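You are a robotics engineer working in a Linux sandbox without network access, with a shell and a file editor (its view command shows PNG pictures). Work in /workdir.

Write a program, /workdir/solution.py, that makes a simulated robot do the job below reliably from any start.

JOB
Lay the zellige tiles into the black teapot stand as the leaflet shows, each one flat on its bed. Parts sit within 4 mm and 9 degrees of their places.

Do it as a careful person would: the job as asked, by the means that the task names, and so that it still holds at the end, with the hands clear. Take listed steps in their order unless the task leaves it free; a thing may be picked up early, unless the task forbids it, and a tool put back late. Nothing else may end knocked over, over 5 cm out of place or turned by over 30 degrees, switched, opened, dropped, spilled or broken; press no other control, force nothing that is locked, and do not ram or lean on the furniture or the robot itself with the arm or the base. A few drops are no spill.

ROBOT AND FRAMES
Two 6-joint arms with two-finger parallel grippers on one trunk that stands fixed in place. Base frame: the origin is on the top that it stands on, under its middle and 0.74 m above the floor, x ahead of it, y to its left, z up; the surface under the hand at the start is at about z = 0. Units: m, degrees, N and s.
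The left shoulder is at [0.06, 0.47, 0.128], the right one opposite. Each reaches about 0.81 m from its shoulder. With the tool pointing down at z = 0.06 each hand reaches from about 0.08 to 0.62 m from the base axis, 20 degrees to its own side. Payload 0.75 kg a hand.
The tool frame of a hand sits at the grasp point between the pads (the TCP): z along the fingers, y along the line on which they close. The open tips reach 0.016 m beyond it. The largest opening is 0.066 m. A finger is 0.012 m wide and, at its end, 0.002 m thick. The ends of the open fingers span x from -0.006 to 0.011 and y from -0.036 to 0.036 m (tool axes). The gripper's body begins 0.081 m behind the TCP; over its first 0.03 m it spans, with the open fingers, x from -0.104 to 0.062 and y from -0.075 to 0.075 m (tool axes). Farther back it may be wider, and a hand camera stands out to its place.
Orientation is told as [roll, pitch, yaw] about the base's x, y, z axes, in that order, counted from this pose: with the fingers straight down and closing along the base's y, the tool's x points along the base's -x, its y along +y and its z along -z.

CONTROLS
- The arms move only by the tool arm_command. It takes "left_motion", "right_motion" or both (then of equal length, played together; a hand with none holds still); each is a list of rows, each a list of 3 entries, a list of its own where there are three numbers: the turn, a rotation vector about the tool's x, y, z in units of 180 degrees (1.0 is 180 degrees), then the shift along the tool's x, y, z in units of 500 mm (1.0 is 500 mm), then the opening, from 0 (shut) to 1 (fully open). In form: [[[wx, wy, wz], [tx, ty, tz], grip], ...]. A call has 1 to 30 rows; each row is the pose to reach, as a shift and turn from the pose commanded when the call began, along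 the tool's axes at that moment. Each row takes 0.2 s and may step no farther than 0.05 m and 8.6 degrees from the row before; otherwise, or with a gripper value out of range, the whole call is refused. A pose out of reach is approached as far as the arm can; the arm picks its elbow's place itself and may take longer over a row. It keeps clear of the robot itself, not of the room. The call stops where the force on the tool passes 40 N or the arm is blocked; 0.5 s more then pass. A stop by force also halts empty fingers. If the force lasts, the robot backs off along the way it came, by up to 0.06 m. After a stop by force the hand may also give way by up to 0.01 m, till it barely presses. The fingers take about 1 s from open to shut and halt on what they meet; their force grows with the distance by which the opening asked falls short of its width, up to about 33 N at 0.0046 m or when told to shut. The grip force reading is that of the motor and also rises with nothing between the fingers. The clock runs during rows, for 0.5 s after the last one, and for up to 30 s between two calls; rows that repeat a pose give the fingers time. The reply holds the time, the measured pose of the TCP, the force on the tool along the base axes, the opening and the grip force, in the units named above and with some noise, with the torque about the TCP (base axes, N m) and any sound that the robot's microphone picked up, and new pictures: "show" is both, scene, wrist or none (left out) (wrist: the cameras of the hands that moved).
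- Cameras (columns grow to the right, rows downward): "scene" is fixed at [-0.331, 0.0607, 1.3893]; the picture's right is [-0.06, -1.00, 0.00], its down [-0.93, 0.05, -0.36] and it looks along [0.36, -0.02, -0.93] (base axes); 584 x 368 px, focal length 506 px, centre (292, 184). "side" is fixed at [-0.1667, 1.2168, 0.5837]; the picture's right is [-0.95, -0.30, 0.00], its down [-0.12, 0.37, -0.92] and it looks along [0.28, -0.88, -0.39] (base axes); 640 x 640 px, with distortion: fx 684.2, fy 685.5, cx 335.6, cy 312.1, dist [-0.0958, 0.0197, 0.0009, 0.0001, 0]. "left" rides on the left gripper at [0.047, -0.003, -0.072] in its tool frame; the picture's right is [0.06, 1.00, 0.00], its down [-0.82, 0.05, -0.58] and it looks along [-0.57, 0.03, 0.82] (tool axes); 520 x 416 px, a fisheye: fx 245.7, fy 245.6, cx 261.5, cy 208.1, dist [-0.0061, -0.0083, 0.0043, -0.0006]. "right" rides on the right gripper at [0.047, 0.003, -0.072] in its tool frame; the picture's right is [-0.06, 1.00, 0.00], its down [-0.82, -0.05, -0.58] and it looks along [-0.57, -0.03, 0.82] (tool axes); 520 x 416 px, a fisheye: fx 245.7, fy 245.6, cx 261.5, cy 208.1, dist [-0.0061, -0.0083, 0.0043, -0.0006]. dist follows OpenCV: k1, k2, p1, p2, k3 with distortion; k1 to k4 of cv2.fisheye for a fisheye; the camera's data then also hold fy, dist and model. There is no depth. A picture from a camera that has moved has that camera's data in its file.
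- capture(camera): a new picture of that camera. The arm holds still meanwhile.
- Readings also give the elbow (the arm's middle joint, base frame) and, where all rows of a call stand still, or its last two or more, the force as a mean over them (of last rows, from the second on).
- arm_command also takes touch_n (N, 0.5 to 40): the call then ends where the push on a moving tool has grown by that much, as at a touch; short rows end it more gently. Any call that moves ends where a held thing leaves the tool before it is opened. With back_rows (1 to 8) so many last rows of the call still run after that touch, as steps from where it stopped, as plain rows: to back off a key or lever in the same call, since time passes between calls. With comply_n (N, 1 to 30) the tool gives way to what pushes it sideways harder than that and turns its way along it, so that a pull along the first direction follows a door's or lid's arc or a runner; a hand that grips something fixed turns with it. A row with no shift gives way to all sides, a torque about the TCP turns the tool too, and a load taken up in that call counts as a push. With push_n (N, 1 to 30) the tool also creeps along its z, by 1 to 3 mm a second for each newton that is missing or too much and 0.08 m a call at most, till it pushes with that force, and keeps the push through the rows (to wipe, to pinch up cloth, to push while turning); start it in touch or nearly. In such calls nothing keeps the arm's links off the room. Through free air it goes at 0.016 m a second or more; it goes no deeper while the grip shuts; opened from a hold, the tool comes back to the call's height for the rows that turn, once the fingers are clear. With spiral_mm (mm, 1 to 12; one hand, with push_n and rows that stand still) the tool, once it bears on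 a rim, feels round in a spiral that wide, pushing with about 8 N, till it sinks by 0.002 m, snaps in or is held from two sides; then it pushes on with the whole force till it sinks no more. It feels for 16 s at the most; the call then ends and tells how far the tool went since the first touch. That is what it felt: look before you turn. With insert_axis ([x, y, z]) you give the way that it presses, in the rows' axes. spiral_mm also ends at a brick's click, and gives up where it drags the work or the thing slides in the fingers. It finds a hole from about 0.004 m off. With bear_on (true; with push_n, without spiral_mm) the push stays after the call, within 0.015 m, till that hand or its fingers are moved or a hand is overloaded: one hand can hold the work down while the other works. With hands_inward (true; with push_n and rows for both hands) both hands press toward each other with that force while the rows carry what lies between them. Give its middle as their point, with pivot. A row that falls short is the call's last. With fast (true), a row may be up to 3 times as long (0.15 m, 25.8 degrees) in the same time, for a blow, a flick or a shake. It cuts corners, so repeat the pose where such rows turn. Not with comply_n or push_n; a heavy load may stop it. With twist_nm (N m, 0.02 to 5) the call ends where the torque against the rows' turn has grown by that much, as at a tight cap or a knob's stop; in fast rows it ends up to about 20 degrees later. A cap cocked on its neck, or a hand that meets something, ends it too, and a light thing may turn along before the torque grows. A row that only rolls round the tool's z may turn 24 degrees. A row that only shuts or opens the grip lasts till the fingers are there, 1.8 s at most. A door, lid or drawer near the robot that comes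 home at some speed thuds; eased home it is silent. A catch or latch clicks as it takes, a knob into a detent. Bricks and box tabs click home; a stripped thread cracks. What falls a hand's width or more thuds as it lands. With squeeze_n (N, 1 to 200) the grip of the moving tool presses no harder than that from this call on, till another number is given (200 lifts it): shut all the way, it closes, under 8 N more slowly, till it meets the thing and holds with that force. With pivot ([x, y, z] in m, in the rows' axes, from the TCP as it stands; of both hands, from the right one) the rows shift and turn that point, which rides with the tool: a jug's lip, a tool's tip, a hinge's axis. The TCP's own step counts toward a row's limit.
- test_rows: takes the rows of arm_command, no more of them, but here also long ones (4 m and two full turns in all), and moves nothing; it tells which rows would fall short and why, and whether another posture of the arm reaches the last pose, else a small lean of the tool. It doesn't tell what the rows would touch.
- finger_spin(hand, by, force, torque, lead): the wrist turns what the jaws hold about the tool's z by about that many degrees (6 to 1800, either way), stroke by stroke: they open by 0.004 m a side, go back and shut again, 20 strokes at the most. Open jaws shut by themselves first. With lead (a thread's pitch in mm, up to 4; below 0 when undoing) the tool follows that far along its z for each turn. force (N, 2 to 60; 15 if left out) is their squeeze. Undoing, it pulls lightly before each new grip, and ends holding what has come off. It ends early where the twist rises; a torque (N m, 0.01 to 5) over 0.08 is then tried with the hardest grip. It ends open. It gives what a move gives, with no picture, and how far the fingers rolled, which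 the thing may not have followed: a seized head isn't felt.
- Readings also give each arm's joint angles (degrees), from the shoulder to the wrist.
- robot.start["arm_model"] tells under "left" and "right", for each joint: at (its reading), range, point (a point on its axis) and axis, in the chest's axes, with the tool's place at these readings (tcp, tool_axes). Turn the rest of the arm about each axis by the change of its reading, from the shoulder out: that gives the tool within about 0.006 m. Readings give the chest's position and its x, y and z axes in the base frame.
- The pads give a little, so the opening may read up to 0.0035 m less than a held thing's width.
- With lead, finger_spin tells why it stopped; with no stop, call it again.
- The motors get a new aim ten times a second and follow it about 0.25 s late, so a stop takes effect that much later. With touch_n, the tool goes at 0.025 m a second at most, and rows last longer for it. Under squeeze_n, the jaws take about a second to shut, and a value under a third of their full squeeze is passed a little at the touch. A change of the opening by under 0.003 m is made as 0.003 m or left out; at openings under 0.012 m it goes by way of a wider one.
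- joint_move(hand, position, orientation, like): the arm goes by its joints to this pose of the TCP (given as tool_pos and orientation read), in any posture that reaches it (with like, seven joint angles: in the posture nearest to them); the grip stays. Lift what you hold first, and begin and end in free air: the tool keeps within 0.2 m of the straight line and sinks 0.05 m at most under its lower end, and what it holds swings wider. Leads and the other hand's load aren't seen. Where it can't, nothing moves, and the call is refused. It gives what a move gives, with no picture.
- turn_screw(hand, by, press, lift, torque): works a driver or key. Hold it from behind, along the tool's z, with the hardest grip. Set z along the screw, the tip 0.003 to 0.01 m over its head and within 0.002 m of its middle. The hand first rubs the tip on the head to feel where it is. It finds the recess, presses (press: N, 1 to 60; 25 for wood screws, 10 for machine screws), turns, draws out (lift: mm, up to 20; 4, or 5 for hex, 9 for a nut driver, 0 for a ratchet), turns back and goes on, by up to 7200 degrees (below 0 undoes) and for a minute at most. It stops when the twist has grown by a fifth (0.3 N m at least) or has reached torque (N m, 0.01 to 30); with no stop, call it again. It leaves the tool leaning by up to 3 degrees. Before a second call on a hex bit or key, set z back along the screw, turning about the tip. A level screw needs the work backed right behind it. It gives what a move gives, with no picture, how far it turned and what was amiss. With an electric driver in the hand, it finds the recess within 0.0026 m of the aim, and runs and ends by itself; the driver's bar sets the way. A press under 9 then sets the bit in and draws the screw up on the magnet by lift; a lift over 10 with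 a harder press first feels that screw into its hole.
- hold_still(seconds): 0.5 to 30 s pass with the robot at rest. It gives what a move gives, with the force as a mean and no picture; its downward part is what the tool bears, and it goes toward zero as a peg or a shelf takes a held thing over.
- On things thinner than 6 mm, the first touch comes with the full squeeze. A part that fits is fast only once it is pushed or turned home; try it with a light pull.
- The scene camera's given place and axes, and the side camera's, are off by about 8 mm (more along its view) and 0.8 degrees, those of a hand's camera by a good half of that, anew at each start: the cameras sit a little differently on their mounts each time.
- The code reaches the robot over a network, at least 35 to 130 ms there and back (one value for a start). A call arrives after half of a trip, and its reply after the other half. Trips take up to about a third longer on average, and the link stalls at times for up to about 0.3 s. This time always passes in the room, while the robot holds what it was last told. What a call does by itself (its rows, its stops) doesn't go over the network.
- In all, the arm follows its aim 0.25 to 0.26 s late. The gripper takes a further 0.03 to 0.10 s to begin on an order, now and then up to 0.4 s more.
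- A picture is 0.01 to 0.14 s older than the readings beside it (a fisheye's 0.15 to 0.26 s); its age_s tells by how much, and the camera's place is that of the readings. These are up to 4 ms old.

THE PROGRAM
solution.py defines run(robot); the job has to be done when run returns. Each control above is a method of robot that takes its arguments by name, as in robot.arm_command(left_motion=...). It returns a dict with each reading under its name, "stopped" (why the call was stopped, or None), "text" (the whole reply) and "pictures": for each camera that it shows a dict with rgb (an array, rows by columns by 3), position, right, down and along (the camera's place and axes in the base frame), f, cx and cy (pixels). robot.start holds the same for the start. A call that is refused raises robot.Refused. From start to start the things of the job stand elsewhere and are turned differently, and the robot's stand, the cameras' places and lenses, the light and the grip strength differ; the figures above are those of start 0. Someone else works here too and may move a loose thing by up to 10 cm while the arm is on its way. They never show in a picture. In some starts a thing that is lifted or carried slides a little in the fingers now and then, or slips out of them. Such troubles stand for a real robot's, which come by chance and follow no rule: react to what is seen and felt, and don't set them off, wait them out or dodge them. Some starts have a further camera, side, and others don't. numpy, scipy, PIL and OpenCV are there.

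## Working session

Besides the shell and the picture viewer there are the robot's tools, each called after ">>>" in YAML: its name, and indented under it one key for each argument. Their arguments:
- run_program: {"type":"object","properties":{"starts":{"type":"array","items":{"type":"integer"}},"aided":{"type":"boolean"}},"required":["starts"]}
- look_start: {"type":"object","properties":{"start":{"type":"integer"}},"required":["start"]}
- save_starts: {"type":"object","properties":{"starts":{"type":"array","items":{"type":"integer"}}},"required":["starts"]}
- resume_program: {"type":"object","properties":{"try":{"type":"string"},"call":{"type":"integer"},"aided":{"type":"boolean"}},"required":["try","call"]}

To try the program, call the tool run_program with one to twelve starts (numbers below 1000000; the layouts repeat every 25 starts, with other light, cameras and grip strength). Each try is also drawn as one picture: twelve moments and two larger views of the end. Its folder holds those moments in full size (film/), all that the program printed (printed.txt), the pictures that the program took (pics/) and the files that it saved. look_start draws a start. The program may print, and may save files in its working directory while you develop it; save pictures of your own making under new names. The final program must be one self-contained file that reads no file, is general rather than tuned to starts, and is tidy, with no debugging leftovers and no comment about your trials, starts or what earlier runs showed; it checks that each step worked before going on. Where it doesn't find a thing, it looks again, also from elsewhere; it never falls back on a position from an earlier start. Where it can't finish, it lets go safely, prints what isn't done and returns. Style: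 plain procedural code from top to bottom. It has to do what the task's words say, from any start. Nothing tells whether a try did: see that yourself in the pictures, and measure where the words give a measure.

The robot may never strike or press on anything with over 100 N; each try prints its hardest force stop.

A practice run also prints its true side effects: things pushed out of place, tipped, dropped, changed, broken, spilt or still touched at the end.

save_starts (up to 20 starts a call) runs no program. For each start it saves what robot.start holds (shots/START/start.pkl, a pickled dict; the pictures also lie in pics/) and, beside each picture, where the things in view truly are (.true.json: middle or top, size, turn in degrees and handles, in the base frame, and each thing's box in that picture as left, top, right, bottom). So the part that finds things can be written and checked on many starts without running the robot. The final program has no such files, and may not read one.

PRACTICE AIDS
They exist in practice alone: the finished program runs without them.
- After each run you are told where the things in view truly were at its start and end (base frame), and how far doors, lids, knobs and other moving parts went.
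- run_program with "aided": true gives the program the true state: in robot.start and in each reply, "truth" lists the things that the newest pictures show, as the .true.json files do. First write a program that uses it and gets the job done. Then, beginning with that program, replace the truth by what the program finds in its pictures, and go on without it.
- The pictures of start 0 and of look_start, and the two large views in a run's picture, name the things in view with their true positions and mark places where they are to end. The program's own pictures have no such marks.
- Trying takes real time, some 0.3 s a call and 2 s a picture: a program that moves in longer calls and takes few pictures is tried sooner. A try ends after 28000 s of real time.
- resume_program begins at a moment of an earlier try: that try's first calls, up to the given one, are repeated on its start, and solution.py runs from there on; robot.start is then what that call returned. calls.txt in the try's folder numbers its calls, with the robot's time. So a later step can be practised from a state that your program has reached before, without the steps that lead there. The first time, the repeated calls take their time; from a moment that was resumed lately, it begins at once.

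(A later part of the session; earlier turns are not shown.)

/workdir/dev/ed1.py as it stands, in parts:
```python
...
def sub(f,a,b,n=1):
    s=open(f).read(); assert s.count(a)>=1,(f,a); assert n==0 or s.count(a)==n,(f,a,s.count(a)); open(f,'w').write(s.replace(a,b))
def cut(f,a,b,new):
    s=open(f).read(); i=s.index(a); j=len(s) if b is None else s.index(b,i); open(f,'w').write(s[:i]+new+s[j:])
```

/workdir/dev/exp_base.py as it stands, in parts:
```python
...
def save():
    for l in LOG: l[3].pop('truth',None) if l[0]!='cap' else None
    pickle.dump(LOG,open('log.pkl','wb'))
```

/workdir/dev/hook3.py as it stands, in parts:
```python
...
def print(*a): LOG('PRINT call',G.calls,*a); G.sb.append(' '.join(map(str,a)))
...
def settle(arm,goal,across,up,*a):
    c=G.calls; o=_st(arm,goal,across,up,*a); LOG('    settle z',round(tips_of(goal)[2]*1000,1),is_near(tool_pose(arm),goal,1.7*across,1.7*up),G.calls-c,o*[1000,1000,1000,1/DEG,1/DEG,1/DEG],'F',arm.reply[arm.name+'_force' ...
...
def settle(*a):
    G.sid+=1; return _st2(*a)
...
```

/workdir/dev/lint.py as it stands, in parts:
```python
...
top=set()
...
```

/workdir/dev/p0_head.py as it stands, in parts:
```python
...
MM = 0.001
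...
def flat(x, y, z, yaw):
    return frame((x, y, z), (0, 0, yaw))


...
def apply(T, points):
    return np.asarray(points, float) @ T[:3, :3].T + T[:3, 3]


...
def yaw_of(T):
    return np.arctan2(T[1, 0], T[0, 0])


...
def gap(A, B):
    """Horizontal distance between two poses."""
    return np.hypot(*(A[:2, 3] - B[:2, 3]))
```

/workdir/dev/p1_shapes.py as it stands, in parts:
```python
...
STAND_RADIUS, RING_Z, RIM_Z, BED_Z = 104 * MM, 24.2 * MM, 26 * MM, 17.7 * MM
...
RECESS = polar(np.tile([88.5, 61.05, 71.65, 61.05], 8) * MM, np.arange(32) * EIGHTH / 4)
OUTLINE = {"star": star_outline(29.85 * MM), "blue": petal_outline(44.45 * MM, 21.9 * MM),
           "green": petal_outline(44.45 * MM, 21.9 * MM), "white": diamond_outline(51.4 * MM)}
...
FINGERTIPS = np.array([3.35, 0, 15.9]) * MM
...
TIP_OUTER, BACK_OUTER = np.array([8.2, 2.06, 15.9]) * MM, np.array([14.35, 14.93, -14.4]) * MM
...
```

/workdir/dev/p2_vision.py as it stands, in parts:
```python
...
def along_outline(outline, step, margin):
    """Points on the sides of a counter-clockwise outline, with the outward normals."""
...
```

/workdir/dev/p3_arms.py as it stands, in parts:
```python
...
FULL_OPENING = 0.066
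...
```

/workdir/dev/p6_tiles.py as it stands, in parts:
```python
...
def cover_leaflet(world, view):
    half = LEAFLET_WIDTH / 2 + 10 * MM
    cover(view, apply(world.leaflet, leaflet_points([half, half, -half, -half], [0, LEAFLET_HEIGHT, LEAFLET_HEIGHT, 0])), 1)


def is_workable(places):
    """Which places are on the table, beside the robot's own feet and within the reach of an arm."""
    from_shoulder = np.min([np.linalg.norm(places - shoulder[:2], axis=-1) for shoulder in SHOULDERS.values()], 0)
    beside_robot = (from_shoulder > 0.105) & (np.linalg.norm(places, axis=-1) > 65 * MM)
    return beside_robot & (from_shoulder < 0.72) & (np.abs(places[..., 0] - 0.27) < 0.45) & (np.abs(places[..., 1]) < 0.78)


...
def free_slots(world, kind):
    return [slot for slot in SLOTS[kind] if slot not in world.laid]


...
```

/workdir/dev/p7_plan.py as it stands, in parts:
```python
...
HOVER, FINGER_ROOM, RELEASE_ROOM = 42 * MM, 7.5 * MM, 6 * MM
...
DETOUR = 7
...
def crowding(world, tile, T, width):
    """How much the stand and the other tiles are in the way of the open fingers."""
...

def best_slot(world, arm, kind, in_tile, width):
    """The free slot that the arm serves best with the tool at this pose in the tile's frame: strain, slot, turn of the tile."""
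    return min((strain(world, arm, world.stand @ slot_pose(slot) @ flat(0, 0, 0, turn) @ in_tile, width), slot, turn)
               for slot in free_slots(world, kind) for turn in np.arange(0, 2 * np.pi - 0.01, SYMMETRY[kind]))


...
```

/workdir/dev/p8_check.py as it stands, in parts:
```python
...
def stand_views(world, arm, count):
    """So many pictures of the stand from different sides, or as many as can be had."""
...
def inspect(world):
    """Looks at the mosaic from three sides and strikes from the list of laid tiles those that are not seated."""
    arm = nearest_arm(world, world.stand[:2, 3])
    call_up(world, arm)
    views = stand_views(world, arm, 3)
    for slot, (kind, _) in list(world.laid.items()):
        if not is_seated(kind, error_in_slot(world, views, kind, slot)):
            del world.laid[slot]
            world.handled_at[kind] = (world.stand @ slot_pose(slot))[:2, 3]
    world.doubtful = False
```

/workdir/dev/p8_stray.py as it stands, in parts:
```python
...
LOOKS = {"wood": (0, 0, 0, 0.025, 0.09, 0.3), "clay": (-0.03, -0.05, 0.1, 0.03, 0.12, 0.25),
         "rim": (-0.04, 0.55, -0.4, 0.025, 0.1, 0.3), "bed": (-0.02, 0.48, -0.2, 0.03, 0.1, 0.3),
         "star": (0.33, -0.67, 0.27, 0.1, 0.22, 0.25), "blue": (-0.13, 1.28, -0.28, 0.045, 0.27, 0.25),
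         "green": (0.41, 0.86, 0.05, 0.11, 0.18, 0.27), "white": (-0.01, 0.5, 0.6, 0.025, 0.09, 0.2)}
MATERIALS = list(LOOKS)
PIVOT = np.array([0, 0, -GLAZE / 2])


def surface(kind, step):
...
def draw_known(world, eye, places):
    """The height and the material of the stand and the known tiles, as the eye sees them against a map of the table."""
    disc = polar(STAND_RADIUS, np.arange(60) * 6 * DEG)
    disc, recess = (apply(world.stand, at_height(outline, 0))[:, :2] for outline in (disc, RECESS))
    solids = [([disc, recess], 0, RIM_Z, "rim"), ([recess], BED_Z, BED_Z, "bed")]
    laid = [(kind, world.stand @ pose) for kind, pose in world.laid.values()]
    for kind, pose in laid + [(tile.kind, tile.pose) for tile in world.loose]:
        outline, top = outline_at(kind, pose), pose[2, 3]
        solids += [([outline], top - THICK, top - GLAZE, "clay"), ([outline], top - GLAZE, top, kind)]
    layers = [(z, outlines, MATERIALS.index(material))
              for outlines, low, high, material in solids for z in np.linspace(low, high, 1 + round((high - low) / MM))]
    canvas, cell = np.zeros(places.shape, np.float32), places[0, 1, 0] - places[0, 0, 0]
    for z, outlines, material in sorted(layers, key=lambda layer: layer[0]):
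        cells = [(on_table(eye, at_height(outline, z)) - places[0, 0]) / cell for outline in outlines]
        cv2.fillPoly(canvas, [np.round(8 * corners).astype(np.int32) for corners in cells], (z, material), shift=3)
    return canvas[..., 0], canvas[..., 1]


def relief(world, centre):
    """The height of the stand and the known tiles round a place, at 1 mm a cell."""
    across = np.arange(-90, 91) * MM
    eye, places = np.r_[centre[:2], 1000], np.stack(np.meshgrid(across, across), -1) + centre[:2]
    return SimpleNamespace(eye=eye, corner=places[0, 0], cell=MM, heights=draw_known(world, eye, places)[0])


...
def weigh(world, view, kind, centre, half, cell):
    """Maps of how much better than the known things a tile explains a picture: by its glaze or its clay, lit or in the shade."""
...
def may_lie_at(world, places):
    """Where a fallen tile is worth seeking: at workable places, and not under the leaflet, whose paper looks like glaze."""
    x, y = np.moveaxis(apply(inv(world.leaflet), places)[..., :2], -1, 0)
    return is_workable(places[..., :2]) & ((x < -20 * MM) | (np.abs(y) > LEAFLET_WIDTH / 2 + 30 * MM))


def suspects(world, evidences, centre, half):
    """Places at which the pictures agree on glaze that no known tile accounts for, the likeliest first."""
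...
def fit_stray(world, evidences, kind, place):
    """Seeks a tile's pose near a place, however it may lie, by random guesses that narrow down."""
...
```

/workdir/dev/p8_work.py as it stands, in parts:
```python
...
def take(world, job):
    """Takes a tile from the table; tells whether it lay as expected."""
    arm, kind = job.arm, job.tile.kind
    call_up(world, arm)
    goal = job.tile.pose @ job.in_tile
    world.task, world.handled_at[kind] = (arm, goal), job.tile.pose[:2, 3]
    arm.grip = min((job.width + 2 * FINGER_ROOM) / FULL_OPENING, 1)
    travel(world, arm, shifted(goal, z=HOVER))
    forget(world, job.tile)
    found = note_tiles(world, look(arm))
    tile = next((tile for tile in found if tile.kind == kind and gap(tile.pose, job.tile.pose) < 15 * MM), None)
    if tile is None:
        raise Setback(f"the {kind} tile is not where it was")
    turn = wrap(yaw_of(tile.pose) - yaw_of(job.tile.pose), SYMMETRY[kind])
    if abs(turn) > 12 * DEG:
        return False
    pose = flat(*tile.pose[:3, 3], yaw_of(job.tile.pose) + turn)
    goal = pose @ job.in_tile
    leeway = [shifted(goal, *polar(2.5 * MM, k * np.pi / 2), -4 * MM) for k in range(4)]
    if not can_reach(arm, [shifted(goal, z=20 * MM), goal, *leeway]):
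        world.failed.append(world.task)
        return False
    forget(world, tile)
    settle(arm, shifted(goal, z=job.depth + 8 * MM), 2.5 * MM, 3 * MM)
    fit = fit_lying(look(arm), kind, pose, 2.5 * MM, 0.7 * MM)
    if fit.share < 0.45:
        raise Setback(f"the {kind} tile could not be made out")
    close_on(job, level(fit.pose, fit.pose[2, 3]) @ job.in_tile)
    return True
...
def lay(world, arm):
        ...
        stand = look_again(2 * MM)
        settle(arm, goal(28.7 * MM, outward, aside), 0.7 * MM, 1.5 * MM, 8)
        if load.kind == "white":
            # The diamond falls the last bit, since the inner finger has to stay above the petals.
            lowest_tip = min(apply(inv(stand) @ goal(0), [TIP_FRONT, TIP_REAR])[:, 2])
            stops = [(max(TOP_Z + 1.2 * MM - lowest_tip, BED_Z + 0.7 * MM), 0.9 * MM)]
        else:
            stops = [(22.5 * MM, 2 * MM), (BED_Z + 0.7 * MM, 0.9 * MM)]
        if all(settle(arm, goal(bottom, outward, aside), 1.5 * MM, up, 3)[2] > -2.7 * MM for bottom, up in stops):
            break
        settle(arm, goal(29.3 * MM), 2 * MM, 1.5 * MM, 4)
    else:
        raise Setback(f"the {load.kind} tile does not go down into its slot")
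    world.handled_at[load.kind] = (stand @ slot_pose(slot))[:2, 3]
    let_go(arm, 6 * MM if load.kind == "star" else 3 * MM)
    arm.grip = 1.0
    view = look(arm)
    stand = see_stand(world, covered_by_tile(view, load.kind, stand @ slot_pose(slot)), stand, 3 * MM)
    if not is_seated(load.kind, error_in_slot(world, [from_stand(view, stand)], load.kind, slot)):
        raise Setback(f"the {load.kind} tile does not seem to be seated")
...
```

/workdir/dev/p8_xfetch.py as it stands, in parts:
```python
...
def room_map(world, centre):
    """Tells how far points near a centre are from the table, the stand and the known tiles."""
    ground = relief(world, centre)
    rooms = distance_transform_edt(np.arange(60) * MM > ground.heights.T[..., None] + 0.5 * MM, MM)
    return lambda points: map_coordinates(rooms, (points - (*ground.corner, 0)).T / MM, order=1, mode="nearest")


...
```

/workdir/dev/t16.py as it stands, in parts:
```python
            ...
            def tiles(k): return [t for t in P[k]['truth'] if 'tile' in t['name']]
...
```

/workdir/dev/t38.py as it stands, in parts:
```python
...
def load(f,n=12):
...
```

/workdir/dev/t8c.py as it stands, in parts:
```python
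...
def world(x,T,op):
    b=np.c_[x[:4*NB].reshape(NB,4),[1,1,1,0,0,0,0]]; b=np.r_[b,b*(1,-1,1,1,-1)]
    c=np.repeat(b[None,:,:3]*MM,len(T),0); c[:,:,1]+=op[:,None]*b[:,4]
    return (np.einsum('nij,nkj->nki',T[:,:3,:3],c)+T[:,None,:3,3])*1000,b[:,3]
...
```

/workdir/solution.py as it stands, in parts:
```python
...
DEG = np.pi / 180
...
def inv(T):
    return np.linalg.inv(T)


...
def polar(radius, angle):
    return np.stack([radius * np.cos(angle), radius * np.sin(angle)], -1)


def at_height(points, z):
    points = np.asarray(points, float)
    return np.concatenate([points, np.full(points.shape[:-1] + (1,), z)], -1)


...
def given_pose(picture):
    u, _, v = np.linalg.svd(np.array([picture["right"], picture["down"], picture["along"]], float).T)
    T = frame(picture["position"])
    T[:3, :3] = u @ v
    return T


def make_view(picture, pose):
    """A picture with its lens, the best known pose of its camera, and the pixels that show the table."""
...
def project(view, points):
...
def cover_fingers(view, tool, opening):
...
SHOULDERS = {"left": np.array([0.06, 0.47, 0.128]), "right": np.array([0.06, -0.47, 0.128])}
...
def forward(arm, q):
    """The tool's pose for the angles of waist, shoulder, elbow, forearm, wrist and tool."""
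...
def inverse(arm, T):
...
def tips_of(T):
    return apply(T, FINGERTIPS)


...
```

```bash
cd /workdir/dev; cat > t40.py <<'E'
import sys,pickle,glob
sys.path.insert(0,'/workdir')
from solution import *
np.set_printoptions(precision=2,suppress=True,linewidth=220,floatmode='fixed')
for d in ('039_start309','039_start323','035_start189','039_start302'):
    N=pickle.load(open(f'../runs/{d}/nud.pkl','rb')); print(d)
    for r in N:
        if r['lay'] and r['lay'][0]=='star' and r['settle']-r['lay'][1]>=3:
            g=tips_of(r['goal'])
            print(r['settle']-r['lay'][1],r['arm'][0],'z%.1f'%(g[2]*1000),'err',((tips_of(r['T1'])-g)*1000).round(1),'want',(r['want']-r['q0'])[:5]/DEG,'daim',(r['aim1']-r['aim0'])[:5]/DEG,'got',(r['q1']-r['q0'])[:5]/DEG,'lag',(r['q1']-r['aim1'])[:3]/DEG)
E
python t40.py
```

```text
039_start309
5 l z27.5 err [ 0.30  0.10 -0.20] want [ 0.00  0.87  0.00  0.00 -0.50] daim [ 0.00  2.33  0.00  0.00 -0.51] got [ 0.09  0.93 -0.05 -0.03 -0.46] lag [-0.22  0.54  0.45]
6 l z23.4 err [ 0.70 -1.50  0.90] want [ 0.00  0.00  0.82  0.00 -1.32] daim [ 0.00  0.00  1.12  0.00 -1.32] got [-0.00  0.27  0.18 -0.12 -0.86] lag [-0.22  0.81 -0.49]
6 l z23.4 err [-0.20  0.70 -1.60] want [0.00 0.00 0.27 0.00 0.00] daim [0.00 0.00 0.18 0.00 0.00] got [ 0.04 -0.05  0.63  0.03 -0.38] lag [-0.18  0.76 -0.03]
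6 l z23.4 err [ 0.20  2.00 -0.70] want [ 0.00 -0.26  0.00  0.00  0.00] daim [ 0.00 -1.18  0.00  0.00  0.00] got [ 0.04 -0.25  0.22  0.22 -0.00] lag [-0.15  1.69  0.19]
6 l z35.0 err [ 0.10 -0.40 -0.10] want [ 0.00 -1.59  0.00  0.00  0.76] daim [ 0.00 -1.63  0.00  0.00  0.95] got [ 0.03 -1.60  0.01 -0.06  0.58] lag [-0.13  1.68  0.27]
6 l z58.0 err [-0.30  0.50 -1.10] want [ 0.00 -1.78 -1.95  0.01  3.74] daim [ 0.00 -1.79 -2.43  0.09  3.74] got [-0.01 -1.47 -2.23  0.02  4.21] lag [-0.14  2.00  0.47]
039_start323
3 r z34.8 err [0.40 0.80 2.40] want [0.00 0.00 0.28 0.00 0.00] daim [0.00 0.00 0.91 0.00 0.00] got [-0.04 -0.14  0.14  0.10  0.00] lag [-0.08  1.92  0.13]
3 r z34.8 err [-0.20 -0.00  0.40] want [ 0.00  0.00  0.48  0.00 -0.44] daim [ 0.00  0.00  0.48  0.00 -0.44] got [ 0.03  0.01  0.39 -0.01 -0.30] lag [-0.05  1.93  0.04]
5 r z28.0 err [-0.40 -1.30 -2.40] want [ 0.00  0.82  0.00  0.00 -0.38] daim [ 0.00  2.45  0.00  0.00 -0.38] got [ 0.01  0.77  0.60 -0.05 -0.87] lag [-0.04  0.25  0.64]
5 r z28.0 err [ 0.10 -0.00 -2.90] want [ 0.00 -0.28  0.00  0.00 -0.22] daim [ 0.00 -1.39  0.00  0.00 -0.41] got [-0.01  0.08 -0.06  0.02 -0.32] lag [-0.05  1.72  0.58]
5 r z28.0 err [ 0.00 -0.40 -1.70] want [ 0.00 -0.33  0.00  0.00  0.17] daim [ 0.00 -0.33  0.00  0.00  0.17] got [-0.01 -0.16  0.05  0.00  0.11] lag [-0.06  1.88  0.63]
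6 r z23.9 err [ 0.10 -0.60 -1.00] want [ 0.00  0.28  0.00  0.00 -0.23] daim [ 0.00  1.87  0.00  0.00 -0.35] got [-0.01  0.44 -0.08 -0.03 -0.07] lag [-0.06  0.46  0.55]
6 r z23.9 err [ 0.30  0.60 -1.20] want [ 0.00  0.00 -0.10  0.00  0.00] daim [ 0.00  0.00 -0.66  0.00  0.00] got [ 0.02  0.09 -0.14  0.02 -0.15] lag [-0.04  0.54  1.07]
6 r z23.9 err [1.10 1.90 1.00] want [ 0.00 -0.13  0.00  0.00  0.23] daim [ 0.00 -1.08  0.00  0.00  0.23] got [-0.02 -0.00 -0.44  0.02  0.24] lag [-0.07  1.62  0.63]
6 r z37.4 err [-1.00 -2.40 -5.90] want [ 0.00 -1.40  0.00  0.00  0.68] daim [ 0.00 -1.40  0.00  0.00  0.68] got [-0.02 -0.66 -0.13  0.09  1.19] lag [-0.07  2.34  0.51]
6 r z58.0 err [0.20 1.30 2.50] want [ 0.00 -1.59 -2.49  0.01  4.07] daim [ 0.00 -1.59 -2.97  0.01  4.49] got [ 0.05 -1.93 -2.39 -0.02  3.72] lag [-0.02  1.99  1.09]
035_start189
4 r z35.6 err [-0.80 -1.20 -2.60] want [ 0.00  0.22  0.00  0.17 -0.11] daim [ 0.00  1.96  0.00  0.17 -0.11] got [ 0.02  0.26  0.48  0.23 -0.38] lag [0.11 0.44 0.39]
4 r z35.6 err [-1.60 -1.30 -3.10] want [ 0.00  0.00 -0.55  0.00  0.35] daim [ 0.00  0.00 -0.92  0.00  0.35] got [-0.01  0.28 -0.38  0.23  0.46] lag [0.09 0.72 0.94]
4 r z35.6 err [-0.40  1.00  0.90] want [ 0.00  0.00 -0.64 -0.29  0.37] daim [ 0.00  0.00 -0.64 -0.30  0.41] got [-0.02  0.10 -1.00 -0.04  0.58] lag [0.07 0.82 0.58]
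4 r z35.6 err [ 0.30  0.70 -0.40] want [ 0.00  0.00  0.17 -0.20  0.00] daim [ 0.00  0.00  0.58 -0.20  0.00] got [-0.01  0.02  0.22 -0.20 -0.28] lag [0.06 0.84 0.22]
5 r z29.4 err [ 0.60 -0.10  1.20] want [ 0.00  0.00  1.10  0.00 -1.24] daim [ 0.00  0.00  1.14  0.00 -1.33] got [ 0.03  0.06  0.76 -0.21 -0.87] lag [ 0.09  0.90 -0.17]
6 r z25.3 err [ 0.70 -0.70 -1.50] want [ 0.00  0.59  0.00  0.16 -0.24] daim [ 0.00  1.00  0.00  0.31 -0.24] got [-0.06  0.37  0.68  0.07 -0.93] lag [0.03 0.28 0.51]
6 r z25.3 err [-0.60 -1.70 -1.40] want [ 0.00 -0.19  0.00  0.23  0.00] daim [ 0.00 -0.64  0.00  0.23  0.00] got [ 0.01  0.09 -0.13  0.23  0.49] lag [0.04 1.02 0.38]
6 r z25.3 err [0.40 1.30 1.80] want [ 0.00  0.00 -0.36  0.00  0.00] daim [ 0.00  0.00 -0.73  0.00  0.00] got [-0.01 -0.02 -0.70  0.03  0.11] lag [0.04 1.00 0.41]
6 r z44.0 err [-0.20 -0.20 -3.10] want [ 0.03 -0.17 -2.95  0.01  3.13] daim [ 0.26 -0.17 -3.23  0.01  3.36] got [ 0.03 -0.08 -2.52  0.02  2.61] lag [-0.20  1.09  1.10]
6 r z58.0 err [-0.70 -2.00 -7.00] want [ 0.00 -0.73 -1.96 -0.00  2.69] daim [ 0.00 -0.73 -1.96 -0.00  2.69] got [ 0.01 -0.01 -1.78 -0.03  2.81] lag [-0.19  1.81  1.28]
039_start302
4 r z35.8 err [1.60 2.80 2.00] want [-0.06  0.00 -0.17  0.00  0.00] daim [-0.66  0.00 -0.66  0.00  0.00] got [-0.04 -0.00 -0.53 -0.10 -0.39] lag [0.32 0.85 0.61]
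4 r z35.8 err [ 0.20  0.10 -0.60] want [0.00 0.00 0.41 0.00 0.32] daim [0.00 0.00 0.84 0.00 0.43] got [-0.05 -0.01  0.54  0.13  0.10] lag [0.27 0.84 0.31]
5 r z29.6 err [0.60 0.50 3.00] want [ 0.00  0.00  1.10  0.00 -1.41] daim [ 0.00  0.00  1.20  0.00 -1.64] got [-0.03  0.00  0.50  0.03 -0.80] lag [ 0.24  0.84 -0.39]
5 r z29.6 err [ 0.10 -0.40 -4.30] want [0.00 0.34 0.00 0.00 0.00] daim [0.00 0.72 0.00 0.00 0.00] got [-0.02  0.56  0.44  0.05 -0.60] lag [0.22 0.69 0.05]
5 r z29.6 err [-0.20 -1.50 -4.70] want [ 0.00 -0.48  0.00  0.00  0.15] daim [ 0.00 -0.86  0.00  0.00  0.17] got [-0.00  0.03  0.03 -0.03  0.24] lag [0.22 1.58 0.08]
6 r z37.6 err [-0.50 -1.80 -5.70] want [ 0.00 -1.36  0.00  0.00  0.61] daim [ 0.00 -1.36  0.00  0.00  0.86] got [-0.03 -0.77  0.06  0.00  0.71] lag [0.19 2.15 0.11]
6 r z58.0 err [-0.20 -0.30 -1.20] want [-0.00 -1.34 -2.71 -0.00  4.04] daim [-0.00 -1.34 -3.47 -0.00  4.12] got [ 0.00 -1.20 -2.71  0.00  4.11] lag [0.20 2.29 0.87]
```

```bash
cd /workdir/dev; grep -n "def crowding\|def take\|def lay\|def draw_known\|def inspect\|def is_workable" p[0-9]_*.py; grep -h "^setup" ../runs/039_start323/log.txt; cat > t41.py <<'E'
import sys,json,glob,re,pickle
sys.path.insert(0,'/workdir')
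from solution import *
from PIL import Image
np.set_printoptions(precision=1,suppress=True,linewidth=200)
P=pickle.load(open('../runs/039_start323/pics.pkl','rb'))
l=[l for l in open('../runs/039_start323/log.txt') if l.startswith('setup')][0]
offs=[np.array([float(x) for x in s.split(',')])*DEG for s in re.findall(r'array\(\[([^\]]*)\]\)',l)]
arms={}
for n,o in zip(SHOULDERS,offs):
    G=[g for g in P if g['arm']==n]
    arms[n]=SimpleNamespace(name=n,shoulder=SHOULDERS[n],offsets=o,nominal=inv(G[0]['tool'])@given_pose(G[0]['pic']),mount=G[-1]['mount'])
def view(n,opening=0.066,d='038_start323'):
    f=glob.glob(f'../runs/{d}/pics/{n:03d}_*.png')[0]; p=json.load(open(f[:-3]+'json')); p['rgb']=np.array(Image.open(f).convert('RGB'))
    a=arms[f.split('_')[-1][:-4]]; q=inverse(a,given_pose(p)@inv(a.nominal)); T=forward(a,q+a.offsets)
    v=make_view(p,T@a.mount); cover_fingers(v,T,opening); return v
def mkworld():
    return SimpleNamespace(stand=P[-1]['stand'],leaflet=P[-1]['leaflet'],laid=dict(list(P[-1]['laid'].items())[:16]),loose=[],failed=[],arms=list(arms.values()))
if __name__=='__main__':
    ims=[]
    for n in (113,133,1078,1099,1104,1115,1127,1150):
        v=view(n); im=np.clip(v.rgb*1.4,0,255).astype(np.uint8).copy()
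        for r,z,c in ((0.1,0,(255,0,0)),(0.1,0.02,(255,255,0)),(0.08,0.07,(0,255,0)),(0.06,0.1,(0,255,255))):
            px=project(v,at_height(polar(r,np.arange(60)*6*DEG)+(0.06,0.47),z)); cv2.polylines(im,[np.int32(px*8)],True,c,1,cv2.LINE_AA,3)
        ims.append(im)
    Image.fromarray(np.vstack([np.hstack(ims[:4]),np.hstack(ims[4:])])).save('v.png')
E
python t41.py
```

```text
p3_arms.py:75:def take_readings(arm, reply):
p6_tiles.py:85:def is_workable(places):
p7_plan.py:42:def crowding(world, tile, T, width):
p8_check.py:68:def inspect(world):
p8_stray.py:26:def draw_known(world, eye, places):
p8_work.py:24:def take(world, job):
p8_work.py:104:def lay(world, arm):
setup [array([-1.3,  0.1, -0.1,  3.1, -2.9,  0.3]), array([-1.2, -0.1, -0.1,  1.5, -0.1, -1.4])] [260.2 -11.6   0.    0.    0.    3.9] [477.2  39.4   0.    0.    0.  -12. ]
```

View /workdir/dev/v.png

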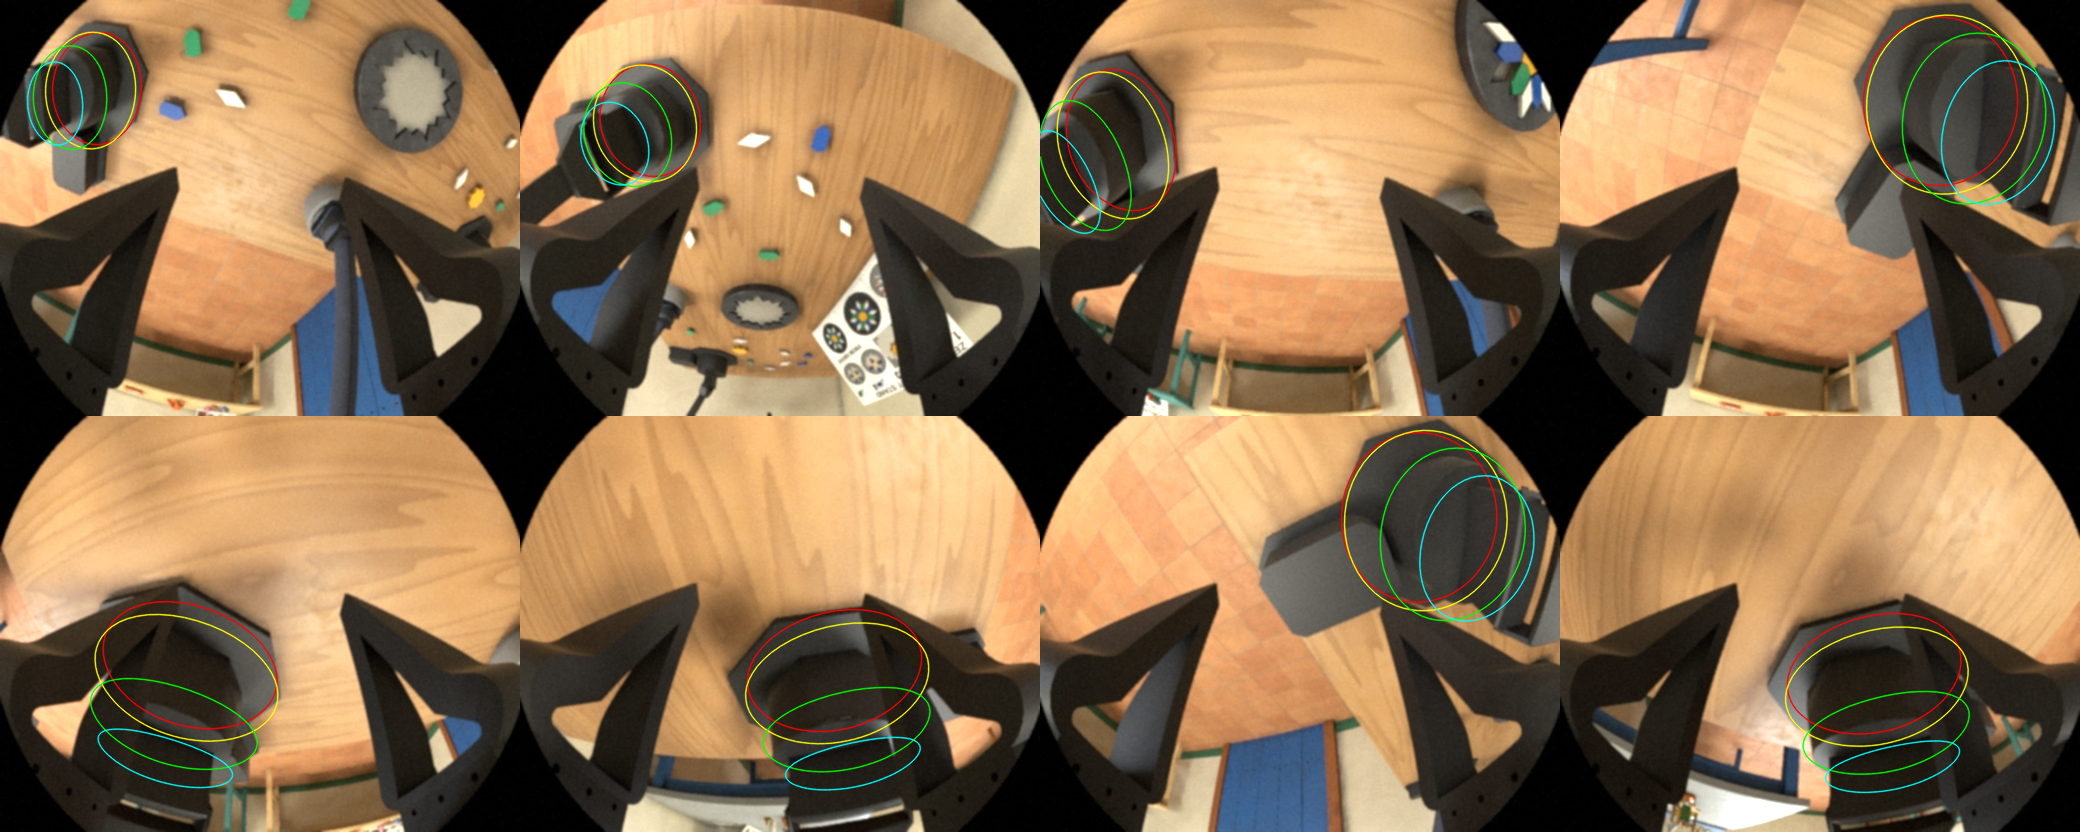

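```bash
cd /workdir/dev; cat > t42.py <<'E'
from t41 import *
import time
w=mkworld()
for ns,spot in (((1075,1078,1081,1084,1088,1091),(0.107,0.234)),((1094,1099,1104,1107,1110,1115),(0.12,0.36)),((1121,1127,1132,1137,1145,1150),(0.08,0.57)),((1160,1166,1171,1176,1184,1189),(0.08,0.57)),((1230,1235,1240,1246,1254,1259),(0.15,0.52))):
    vs=[view(n) for n in ns]
    spot=np.mean([ (v.pose[:3,3]-v.pose[:3,2]*v.pose[2,3]/v.pose[2,2])[:2] for v in vs[2:]],0) if 0 else np.array(spot)
    for v in vs: cover_leaflet(w,v)
    t=time.time()
    ev=[weigh(w,v,'white',spot,0.22,MM) for v in vs]
    out=[]
    for place in itertools.islice(suspects(w,ev,spot,0.12),3):
        s=fit_stray(w,ev,'white',place); ok=not(s.score<3e-4 or s.share<(0.05 if s.score>6e-4 else 0.3) or not may_lie_at(w,s.pose[:3,3]))
        out.append(f'{s.pose[:3,3]*1000} sc {s.score*1e6:.0f} sh {s.share:.2f} {"ACCEPT" if ok else ""}')
    print(ns[0],' | '.join(out),round(time.time()-t,1))
E
python t42.py
cat > e.py <<'E'
from ed1 import *
cut('p7_plan.py','def crowding','def best_slot','''def crowding(world, tile, T, width):
    """How much the stand and the other tiles are in the way of the open fingers; far more than a detour if they would touch."""
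    edges = [apply(world.stand, at_height(polar(STAND_RADIUS, np.arange(180) * 2 * DEG), RIM_Z))]
    edges += [apply(other.pose, at_height(along_outline(OUTLINE[other.kind], 3 * MM, 0)[0], 0))
              for other in world.loose if other is not tile and gap(other.pose, T) < 0.12]
    x, y, z = (apply(inv(T), np.concatenate(edges)) - FINGERTIPS).T
    # The fingers grow wider and thicker from their tips up.
    beyond = [np.abs(x) - 5 * MM + 0.33 * z, np.abs(y) - width / 2 - FINGER_ROOM - TIP_OUTER[1] + 0.43 * z, z]
    return np.interp(np.max(beyond, 0).min() / MM, (-10, 1, 6), (70, 20, 0))


''')
f='p8_work.py'
sub(f,'''    arm.grip = min((job.width + 2 * FINGER_ROOM) / FULL_OPENING, 1)
''','''    arm.grip = min((job.width + 2 * FINGER_ROOM) / FULL_OPENING, 1)
    foreseen = crowding(world, job.tile, goal, job.width)
''')
sub(f,'''    if abs(turn) > 12 * DEG:
        return False
    pose = flat(*tile.pose[:3, 3], yaw_of(job.tile.pose) + turn)
    goal = pose @ job.in_tile
''','''    pose = flat(*tile.pose[:3, 3], yaw_of(job.tile.pose) + turn)
    goal = pose @ job.in_tile
    if abs(turn) > 12 * DEG or crowding(world, tile, goal, job.width) > foreseen + DETOUR:
        return False
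''')
sub(f,'''        if all(settle(arm, goal(bottom, outward, aside), 1.5 * MM, up, 3)[2] > -2.7 * MM for bottom, up in stops):
            break
''','''        if all(settle(arm, goal(bottom, outward, aside), 1.5 * MM, up, 3)[2] > -2.7 * MM for bottom, up in stops):
            settle(arm, goal(stops[-1][0], outward, aside), 1.7 * MM, 2.5 * MM, 4)
            break
''')
f='p8_stray.py'
sub(f,'''    """The height and the material of the stand and the known tiles, as the eye sees them against a map of the table."""
    disc = polar(STAND_RADIUS, np.arange(60) * 6 * DEG)
    disc, recess = (apply(world.stand, at_height(outline, 0))[:, :2] for outline in (disc, RECESS))
    solids = [([disc, recess], 0, RIM_Z, "rim"), ([recess], BED_Z, BED_Z, "bed")]
''','''    """The height and the material of the known things, as the eye sees them against a map of the table."""
    circle = polar(1.0, np.arange(60) * 6 * DEG)
    disc, recess = (apply(world.stand, at_height(outline, 0))[:, :2] for outline in (STAND_RADIUS * circle, RECESS))
    solids = [([disc, recess], 0, RIM_Z, "rim"), ([recess], BED_Z, BED_Z, "bed")]
    solids += [([shoulder[:2] + radius * circle], 0, top, "rim") for shoulder in SHOULDERS.values() for radius, top in FOOT]
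''')
sub(f,'''MATERIALS = list(LOOKS)
''','''MATERIALS = list(LOOKS)
# An arm's foot, which is as dark as the rim, as drums: radius and top.
FOOT = np.array([(108, 10), (92, 40), (80, 90)]) * MM
''')
sub(f,'''    """The height of the stand and the known tiles round a place, at 1 mm a cell."""''','''    """The height of the known things round a place, at 1 mm a cell."""''')
sub('p8_xfetch.py','''from the table, the stand and the known tiles."""''','''from the table and the known things."""''')
sub('p6_tiles.py','''    from_shoulder = np.min([np.linalg.norm(places - shoulder[:2], axis=-1) for shoulder in SHOULDERS.values()], 0)
    beside_robot = (from_shoulder > 0.105) & (np.linalg.norm(places, axis=-1) > 65 * MM)
    return beside_robot & (from_shoulder < 0.72) & (np.abs(places[..., 0] - 0.27) < 0.45) & (np.abs(places[..., 1]) < 0.78)
''','''    x, y = places[..., 0], np.abs(places[..., 1])
    ahead, aside = x - SHOULDERS["left"][0], y - SHOULDERS["left"][1]
    beside_robot = (np.hypot(np.maximum(ahead, 0), aside) > 0.105) & (np.hypot(x, y) > 65 * MM)
    return beside_robot & (np.hypot(ahead, aside) < 0.72) & (np.abs(x - 0.27) < 0.45) & (y < 0.78)
''')
sub('p8_check.py','''    views = stand_views(world, arm, 3)
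''','''    views = stand_views(world, arm, 3)
    world.loose = [tile for tile in world.loose if free_slots(world, tile.kind)]
''')
E
rm -rf /tmp/dev_bak7; mkdir /tmp/dev_bak7; cp p[0-9]_*.py /tmp/dev_bak7/; python e.py; sh mk.sh; python lint.py 130; echo after; python t42.py
```

```text
1075 [ 58.5 376.9  27.5] sc 2137 sh 0.80  | [122.4 358.6  53.9] sc 552 sh 0.42 ACCEPT | [ 57.1 378.9  24.6] sc 2184 sh 0.83  4.3
1094 [157.7 428.5  24.7] sc 1005 sh 0.52 ACCEPT | [ 84.1 376.9  27. ] sc 993 sh 0.52  | [158.2 429.   25. ] sc 993 sh 0.52 ACCEPT 4.2
1121 [157.6 428.8  19.1] sc 73 sh 0.21  | [157.3 494.5  25.1] sc 198 sh 0.25  | [105.1 602.4  59. ] sc 563 sh 0.58 ACCEPT 4.1
1160 [159.5 425.7  24.7] sc 710 sh 0.46 ACCEPT | [158.7 490.7  25.5] sc 664 sh 0.53  | [130.9 530.7  16.4] sc 519 sh 0.51  4.1
1230 [125.  546.9  29.6] sc 768 sh 0.55  | [155.2 437.2  24.7] sc 768 sh 0.46  | [141.  530.1  40.5] sc 684 sh 0.42  4.2
UNUSED run
1797 lines
after
1075 [-17.9  99.9  53.2] sc 125 sh 0.31  | [-15.  237.4  10.1] sc -397 sh -0.32  | [-15.9 237.3  10.3] sc -398 sh -0.31  4.4
1094 [163.8 427.7  19.4] sc -514 sh -0.34  | [-12.3 370.4  15.3] sc 122 sh 0.03  | [ 23.4 371.1  13.4] sc -36 sh -0.13  4.4
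1121 [169.8 503.9  38.1] sc 355 sh 0.53 ACCEPT | [163.2 679.4  38.2] sc 636 sh 0.37 ACCEPT | [106.2 590.7  57.3] sc 641 sh 0.48 ACCEPT 4.4
1160 [157.2 680.9  38.7] sc 871 sh 0.61 ACCEPT | [157.1 501.6  47.2] sc 448 sh 0.48  | [105.6 586.   51.9] sc 499 sh 0.43 ACCEPT 4.5
1230 [179.8 525.3  23.8] sc -342 sh -0.08  | [116.9 578.3   5.5] sc -116 sh 0.16  | [ 47.8 570.6   8.5] sc 174 sh 0.30  4.2
```

```bash
cd /workdir/dev; sh mk.sh; python lint.py 130; wc -l /workdir/solution.py; cat mk.sh; ls /workdir/runs | tail -5; cat r38.txt | head -30; cat chk.py
```

```text
UNUSED run
1797 lines
1796 /workdir/solution.py
cd /workdir/dev; cat p[0-9]_*.py $1 > ../solution.py
038_start319
038_start323
039_start302
039_start309
039_start323
300 285 0 -90 s 285 0 -90 p 329 19 23 d 244 41 134 d 326 -42 -45 p 304 43 68 d 226 0 0 d 285 -60 90 d 327 42 -135 p 329 -18 -22 d 343 -1 -180 p 267 45 113 d 285 60 90 d 244 -41 -135 p 267 -44 -112 p 240 -18 -157
302 285 0 -90 s 285 0 135 p 328 18 23 d 228 0 -1 d 244 42 -43 p 242 18 158 d 243 -43 -134 d 343 0 179 d 285 57 89 p 303 45 68 d 326 41 -134 p 267 43 113 d 326 -41 -44 d 285 -58 -89 p 329 -19 -23 p 243 -18 -157
304 285 100 -90 s 286 100 -1 p 304 55 -67 d 285 158 90 d 328 58 -44 p 241 119 157 d 284 40 91 d 243 59 -135 d 244 141 136 p 303 143 67 d 326 141 -133 p 329 119 23 d 226 100 -2 d 341 101 -179 p 266 56 -113 p 267 143 112
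306 290 -104 -91 s 291 -104 -2 p 272 -60 112 d 290 -163 -91 d 248 -63 136 p 248 -86 159 d 348 -105 -1 d 290 -45 90 d 247 -146 44 p 273 -147 -117 d 331 -147 134 p 308 -147 -69 d 333 -63 -136 d 232 -104 0 p 309 -62 66 p 335 -86 21
307 274 27 -88 s 274 27 -177 p 316 47 26 d 314 70 46 d 232 66 -42 p 229 43 160 d 276 -32 -87 d 217 24 3 d 272 85 -87 p 258 -18 -110 d 332 29 -176 p 292 -16 -68 d 235 -17 -133 d 319 -14 134 p 318 10 -20 p 232 6 -155
309 285 100 -90 s 284 100 136 p 241 83 -157 d 326 58 -45 d 245 143 136 p 241 119 157 d 284 42 -92 d 286 158 89 d 342 100 1 p 267 56 -113 d 227 101 179 p 267 144 113 d 325 142 45 d 243 59 46 p 303 144 67 p 328 119 22
311 310 -29 -95 s 309 -29 175 p 355 -15 19 d 314 30 -95 d 368 -33 174 p 269 -6 153 d 251 -24 176 d 349 -75 130 d 272 17 -51 p 352 -51 -28 d 355 8 -139 p 295 16 108 d 265 -66 39 d 304 -87 85 p 287 -71 -117 p 265 -43 -163
313 333 -2 -73 s 334 -3 108 p 370 28 39 d 388 14 15 d 282 25 -28 p 286 4 174 d 306 -54 -117 d 384 -31 152 d 362 49 -118 p 338 45 84 d 315 55 106 p 302 34 130 d 277 -21 -164 d 350 -57 -73 p 330 -50 -96 p 297 -32 -141
315 285 100 -90 s 285 101 0 p 267 144 111 d 245 142 -45 d 344 100 0 p 328 83 -22 d 245 59 47 d 285 40 -91 d 326 59 -45 p 303 145 68 d 284 159 90 p 328 119 25 d 227 101 0 d 326 142 -136 p 266 56 -112 p 302 58 -68
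317 286 -106 -90 s 286 -106 90 p 305 -149 -68 d 287 -48 -90 d 286 -164 90 p 242 -88 157 d 345 -106 179 d 246 -147 46 d 228 -107 -180 p 269 -148 -112 d 328 -149 -46 p 269 -62 113 d 244 -65 -45 d 328 -65 -134 p 305 -61 67 p 330 -89 23
319 277 -4 -93 s 277 -3 -46 p 261 42 109 d 318 -48 -48 d 219 0 179 p 296 40 65 d 274 -64 88 d 239 40 133 d 321 35 -140 p 257 -48 -115 d 279 54 -92 p 231 -21 -161 d 335 -7 177 d 235 -44 43 p 235 17 154 p 293 -49 -70
323 253 -11 49 s 253 -10 -177 p 275 -54 -64 d 291 34 50 d 209 29 -40 p 209 4 162 d 257 -69 -86 d 194 -15 4 d 215 -55 49 p 298 -26 -18 d 248 47 94 p 232 32 117 d 312 -7 4 d 298 -50 140 p 240 -56 -108 p 210 -32 -153
import numpy as np,sys
# one line a start: number, stand x y yaw, then kind x y yaw for each tile (mm, degrees); all true end heights were 25 mm
for line in open(sys.argv[1]):
    p=line.split()
    if not p: continue
    sx,sy,syaw=map(float,p[1:4]); worst=(0,0); used=set()
    for i in range(4,len(p),4):
        k=p[i]; x,y,yaw=map(float,p[i+1:i+4])
        slots={'s':[(0,0)],'p':[(47.3,22.5+45*j) for j in range(8)],'d':[(58.5,45*j) for j in range(8)]}[k]
        e,sl=min((np.hypot(x-sx-r*np.cos(np.radians(a+syaw)),y-sy-r*np.sin(np.radians(a+syaw))),(r,a)) for r,a in slots)
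        per={'s':45,'p':360,'d':180}[k]; t=abs((yaw-syaw-sl[1]+per/2)%per-per/2)
        used.add(sl); worst=(max(worst[0],e),max(worst[1],t))
    print(p[0],len(used),'slots; worst %.1f mm %.1f deg'%worst)
```

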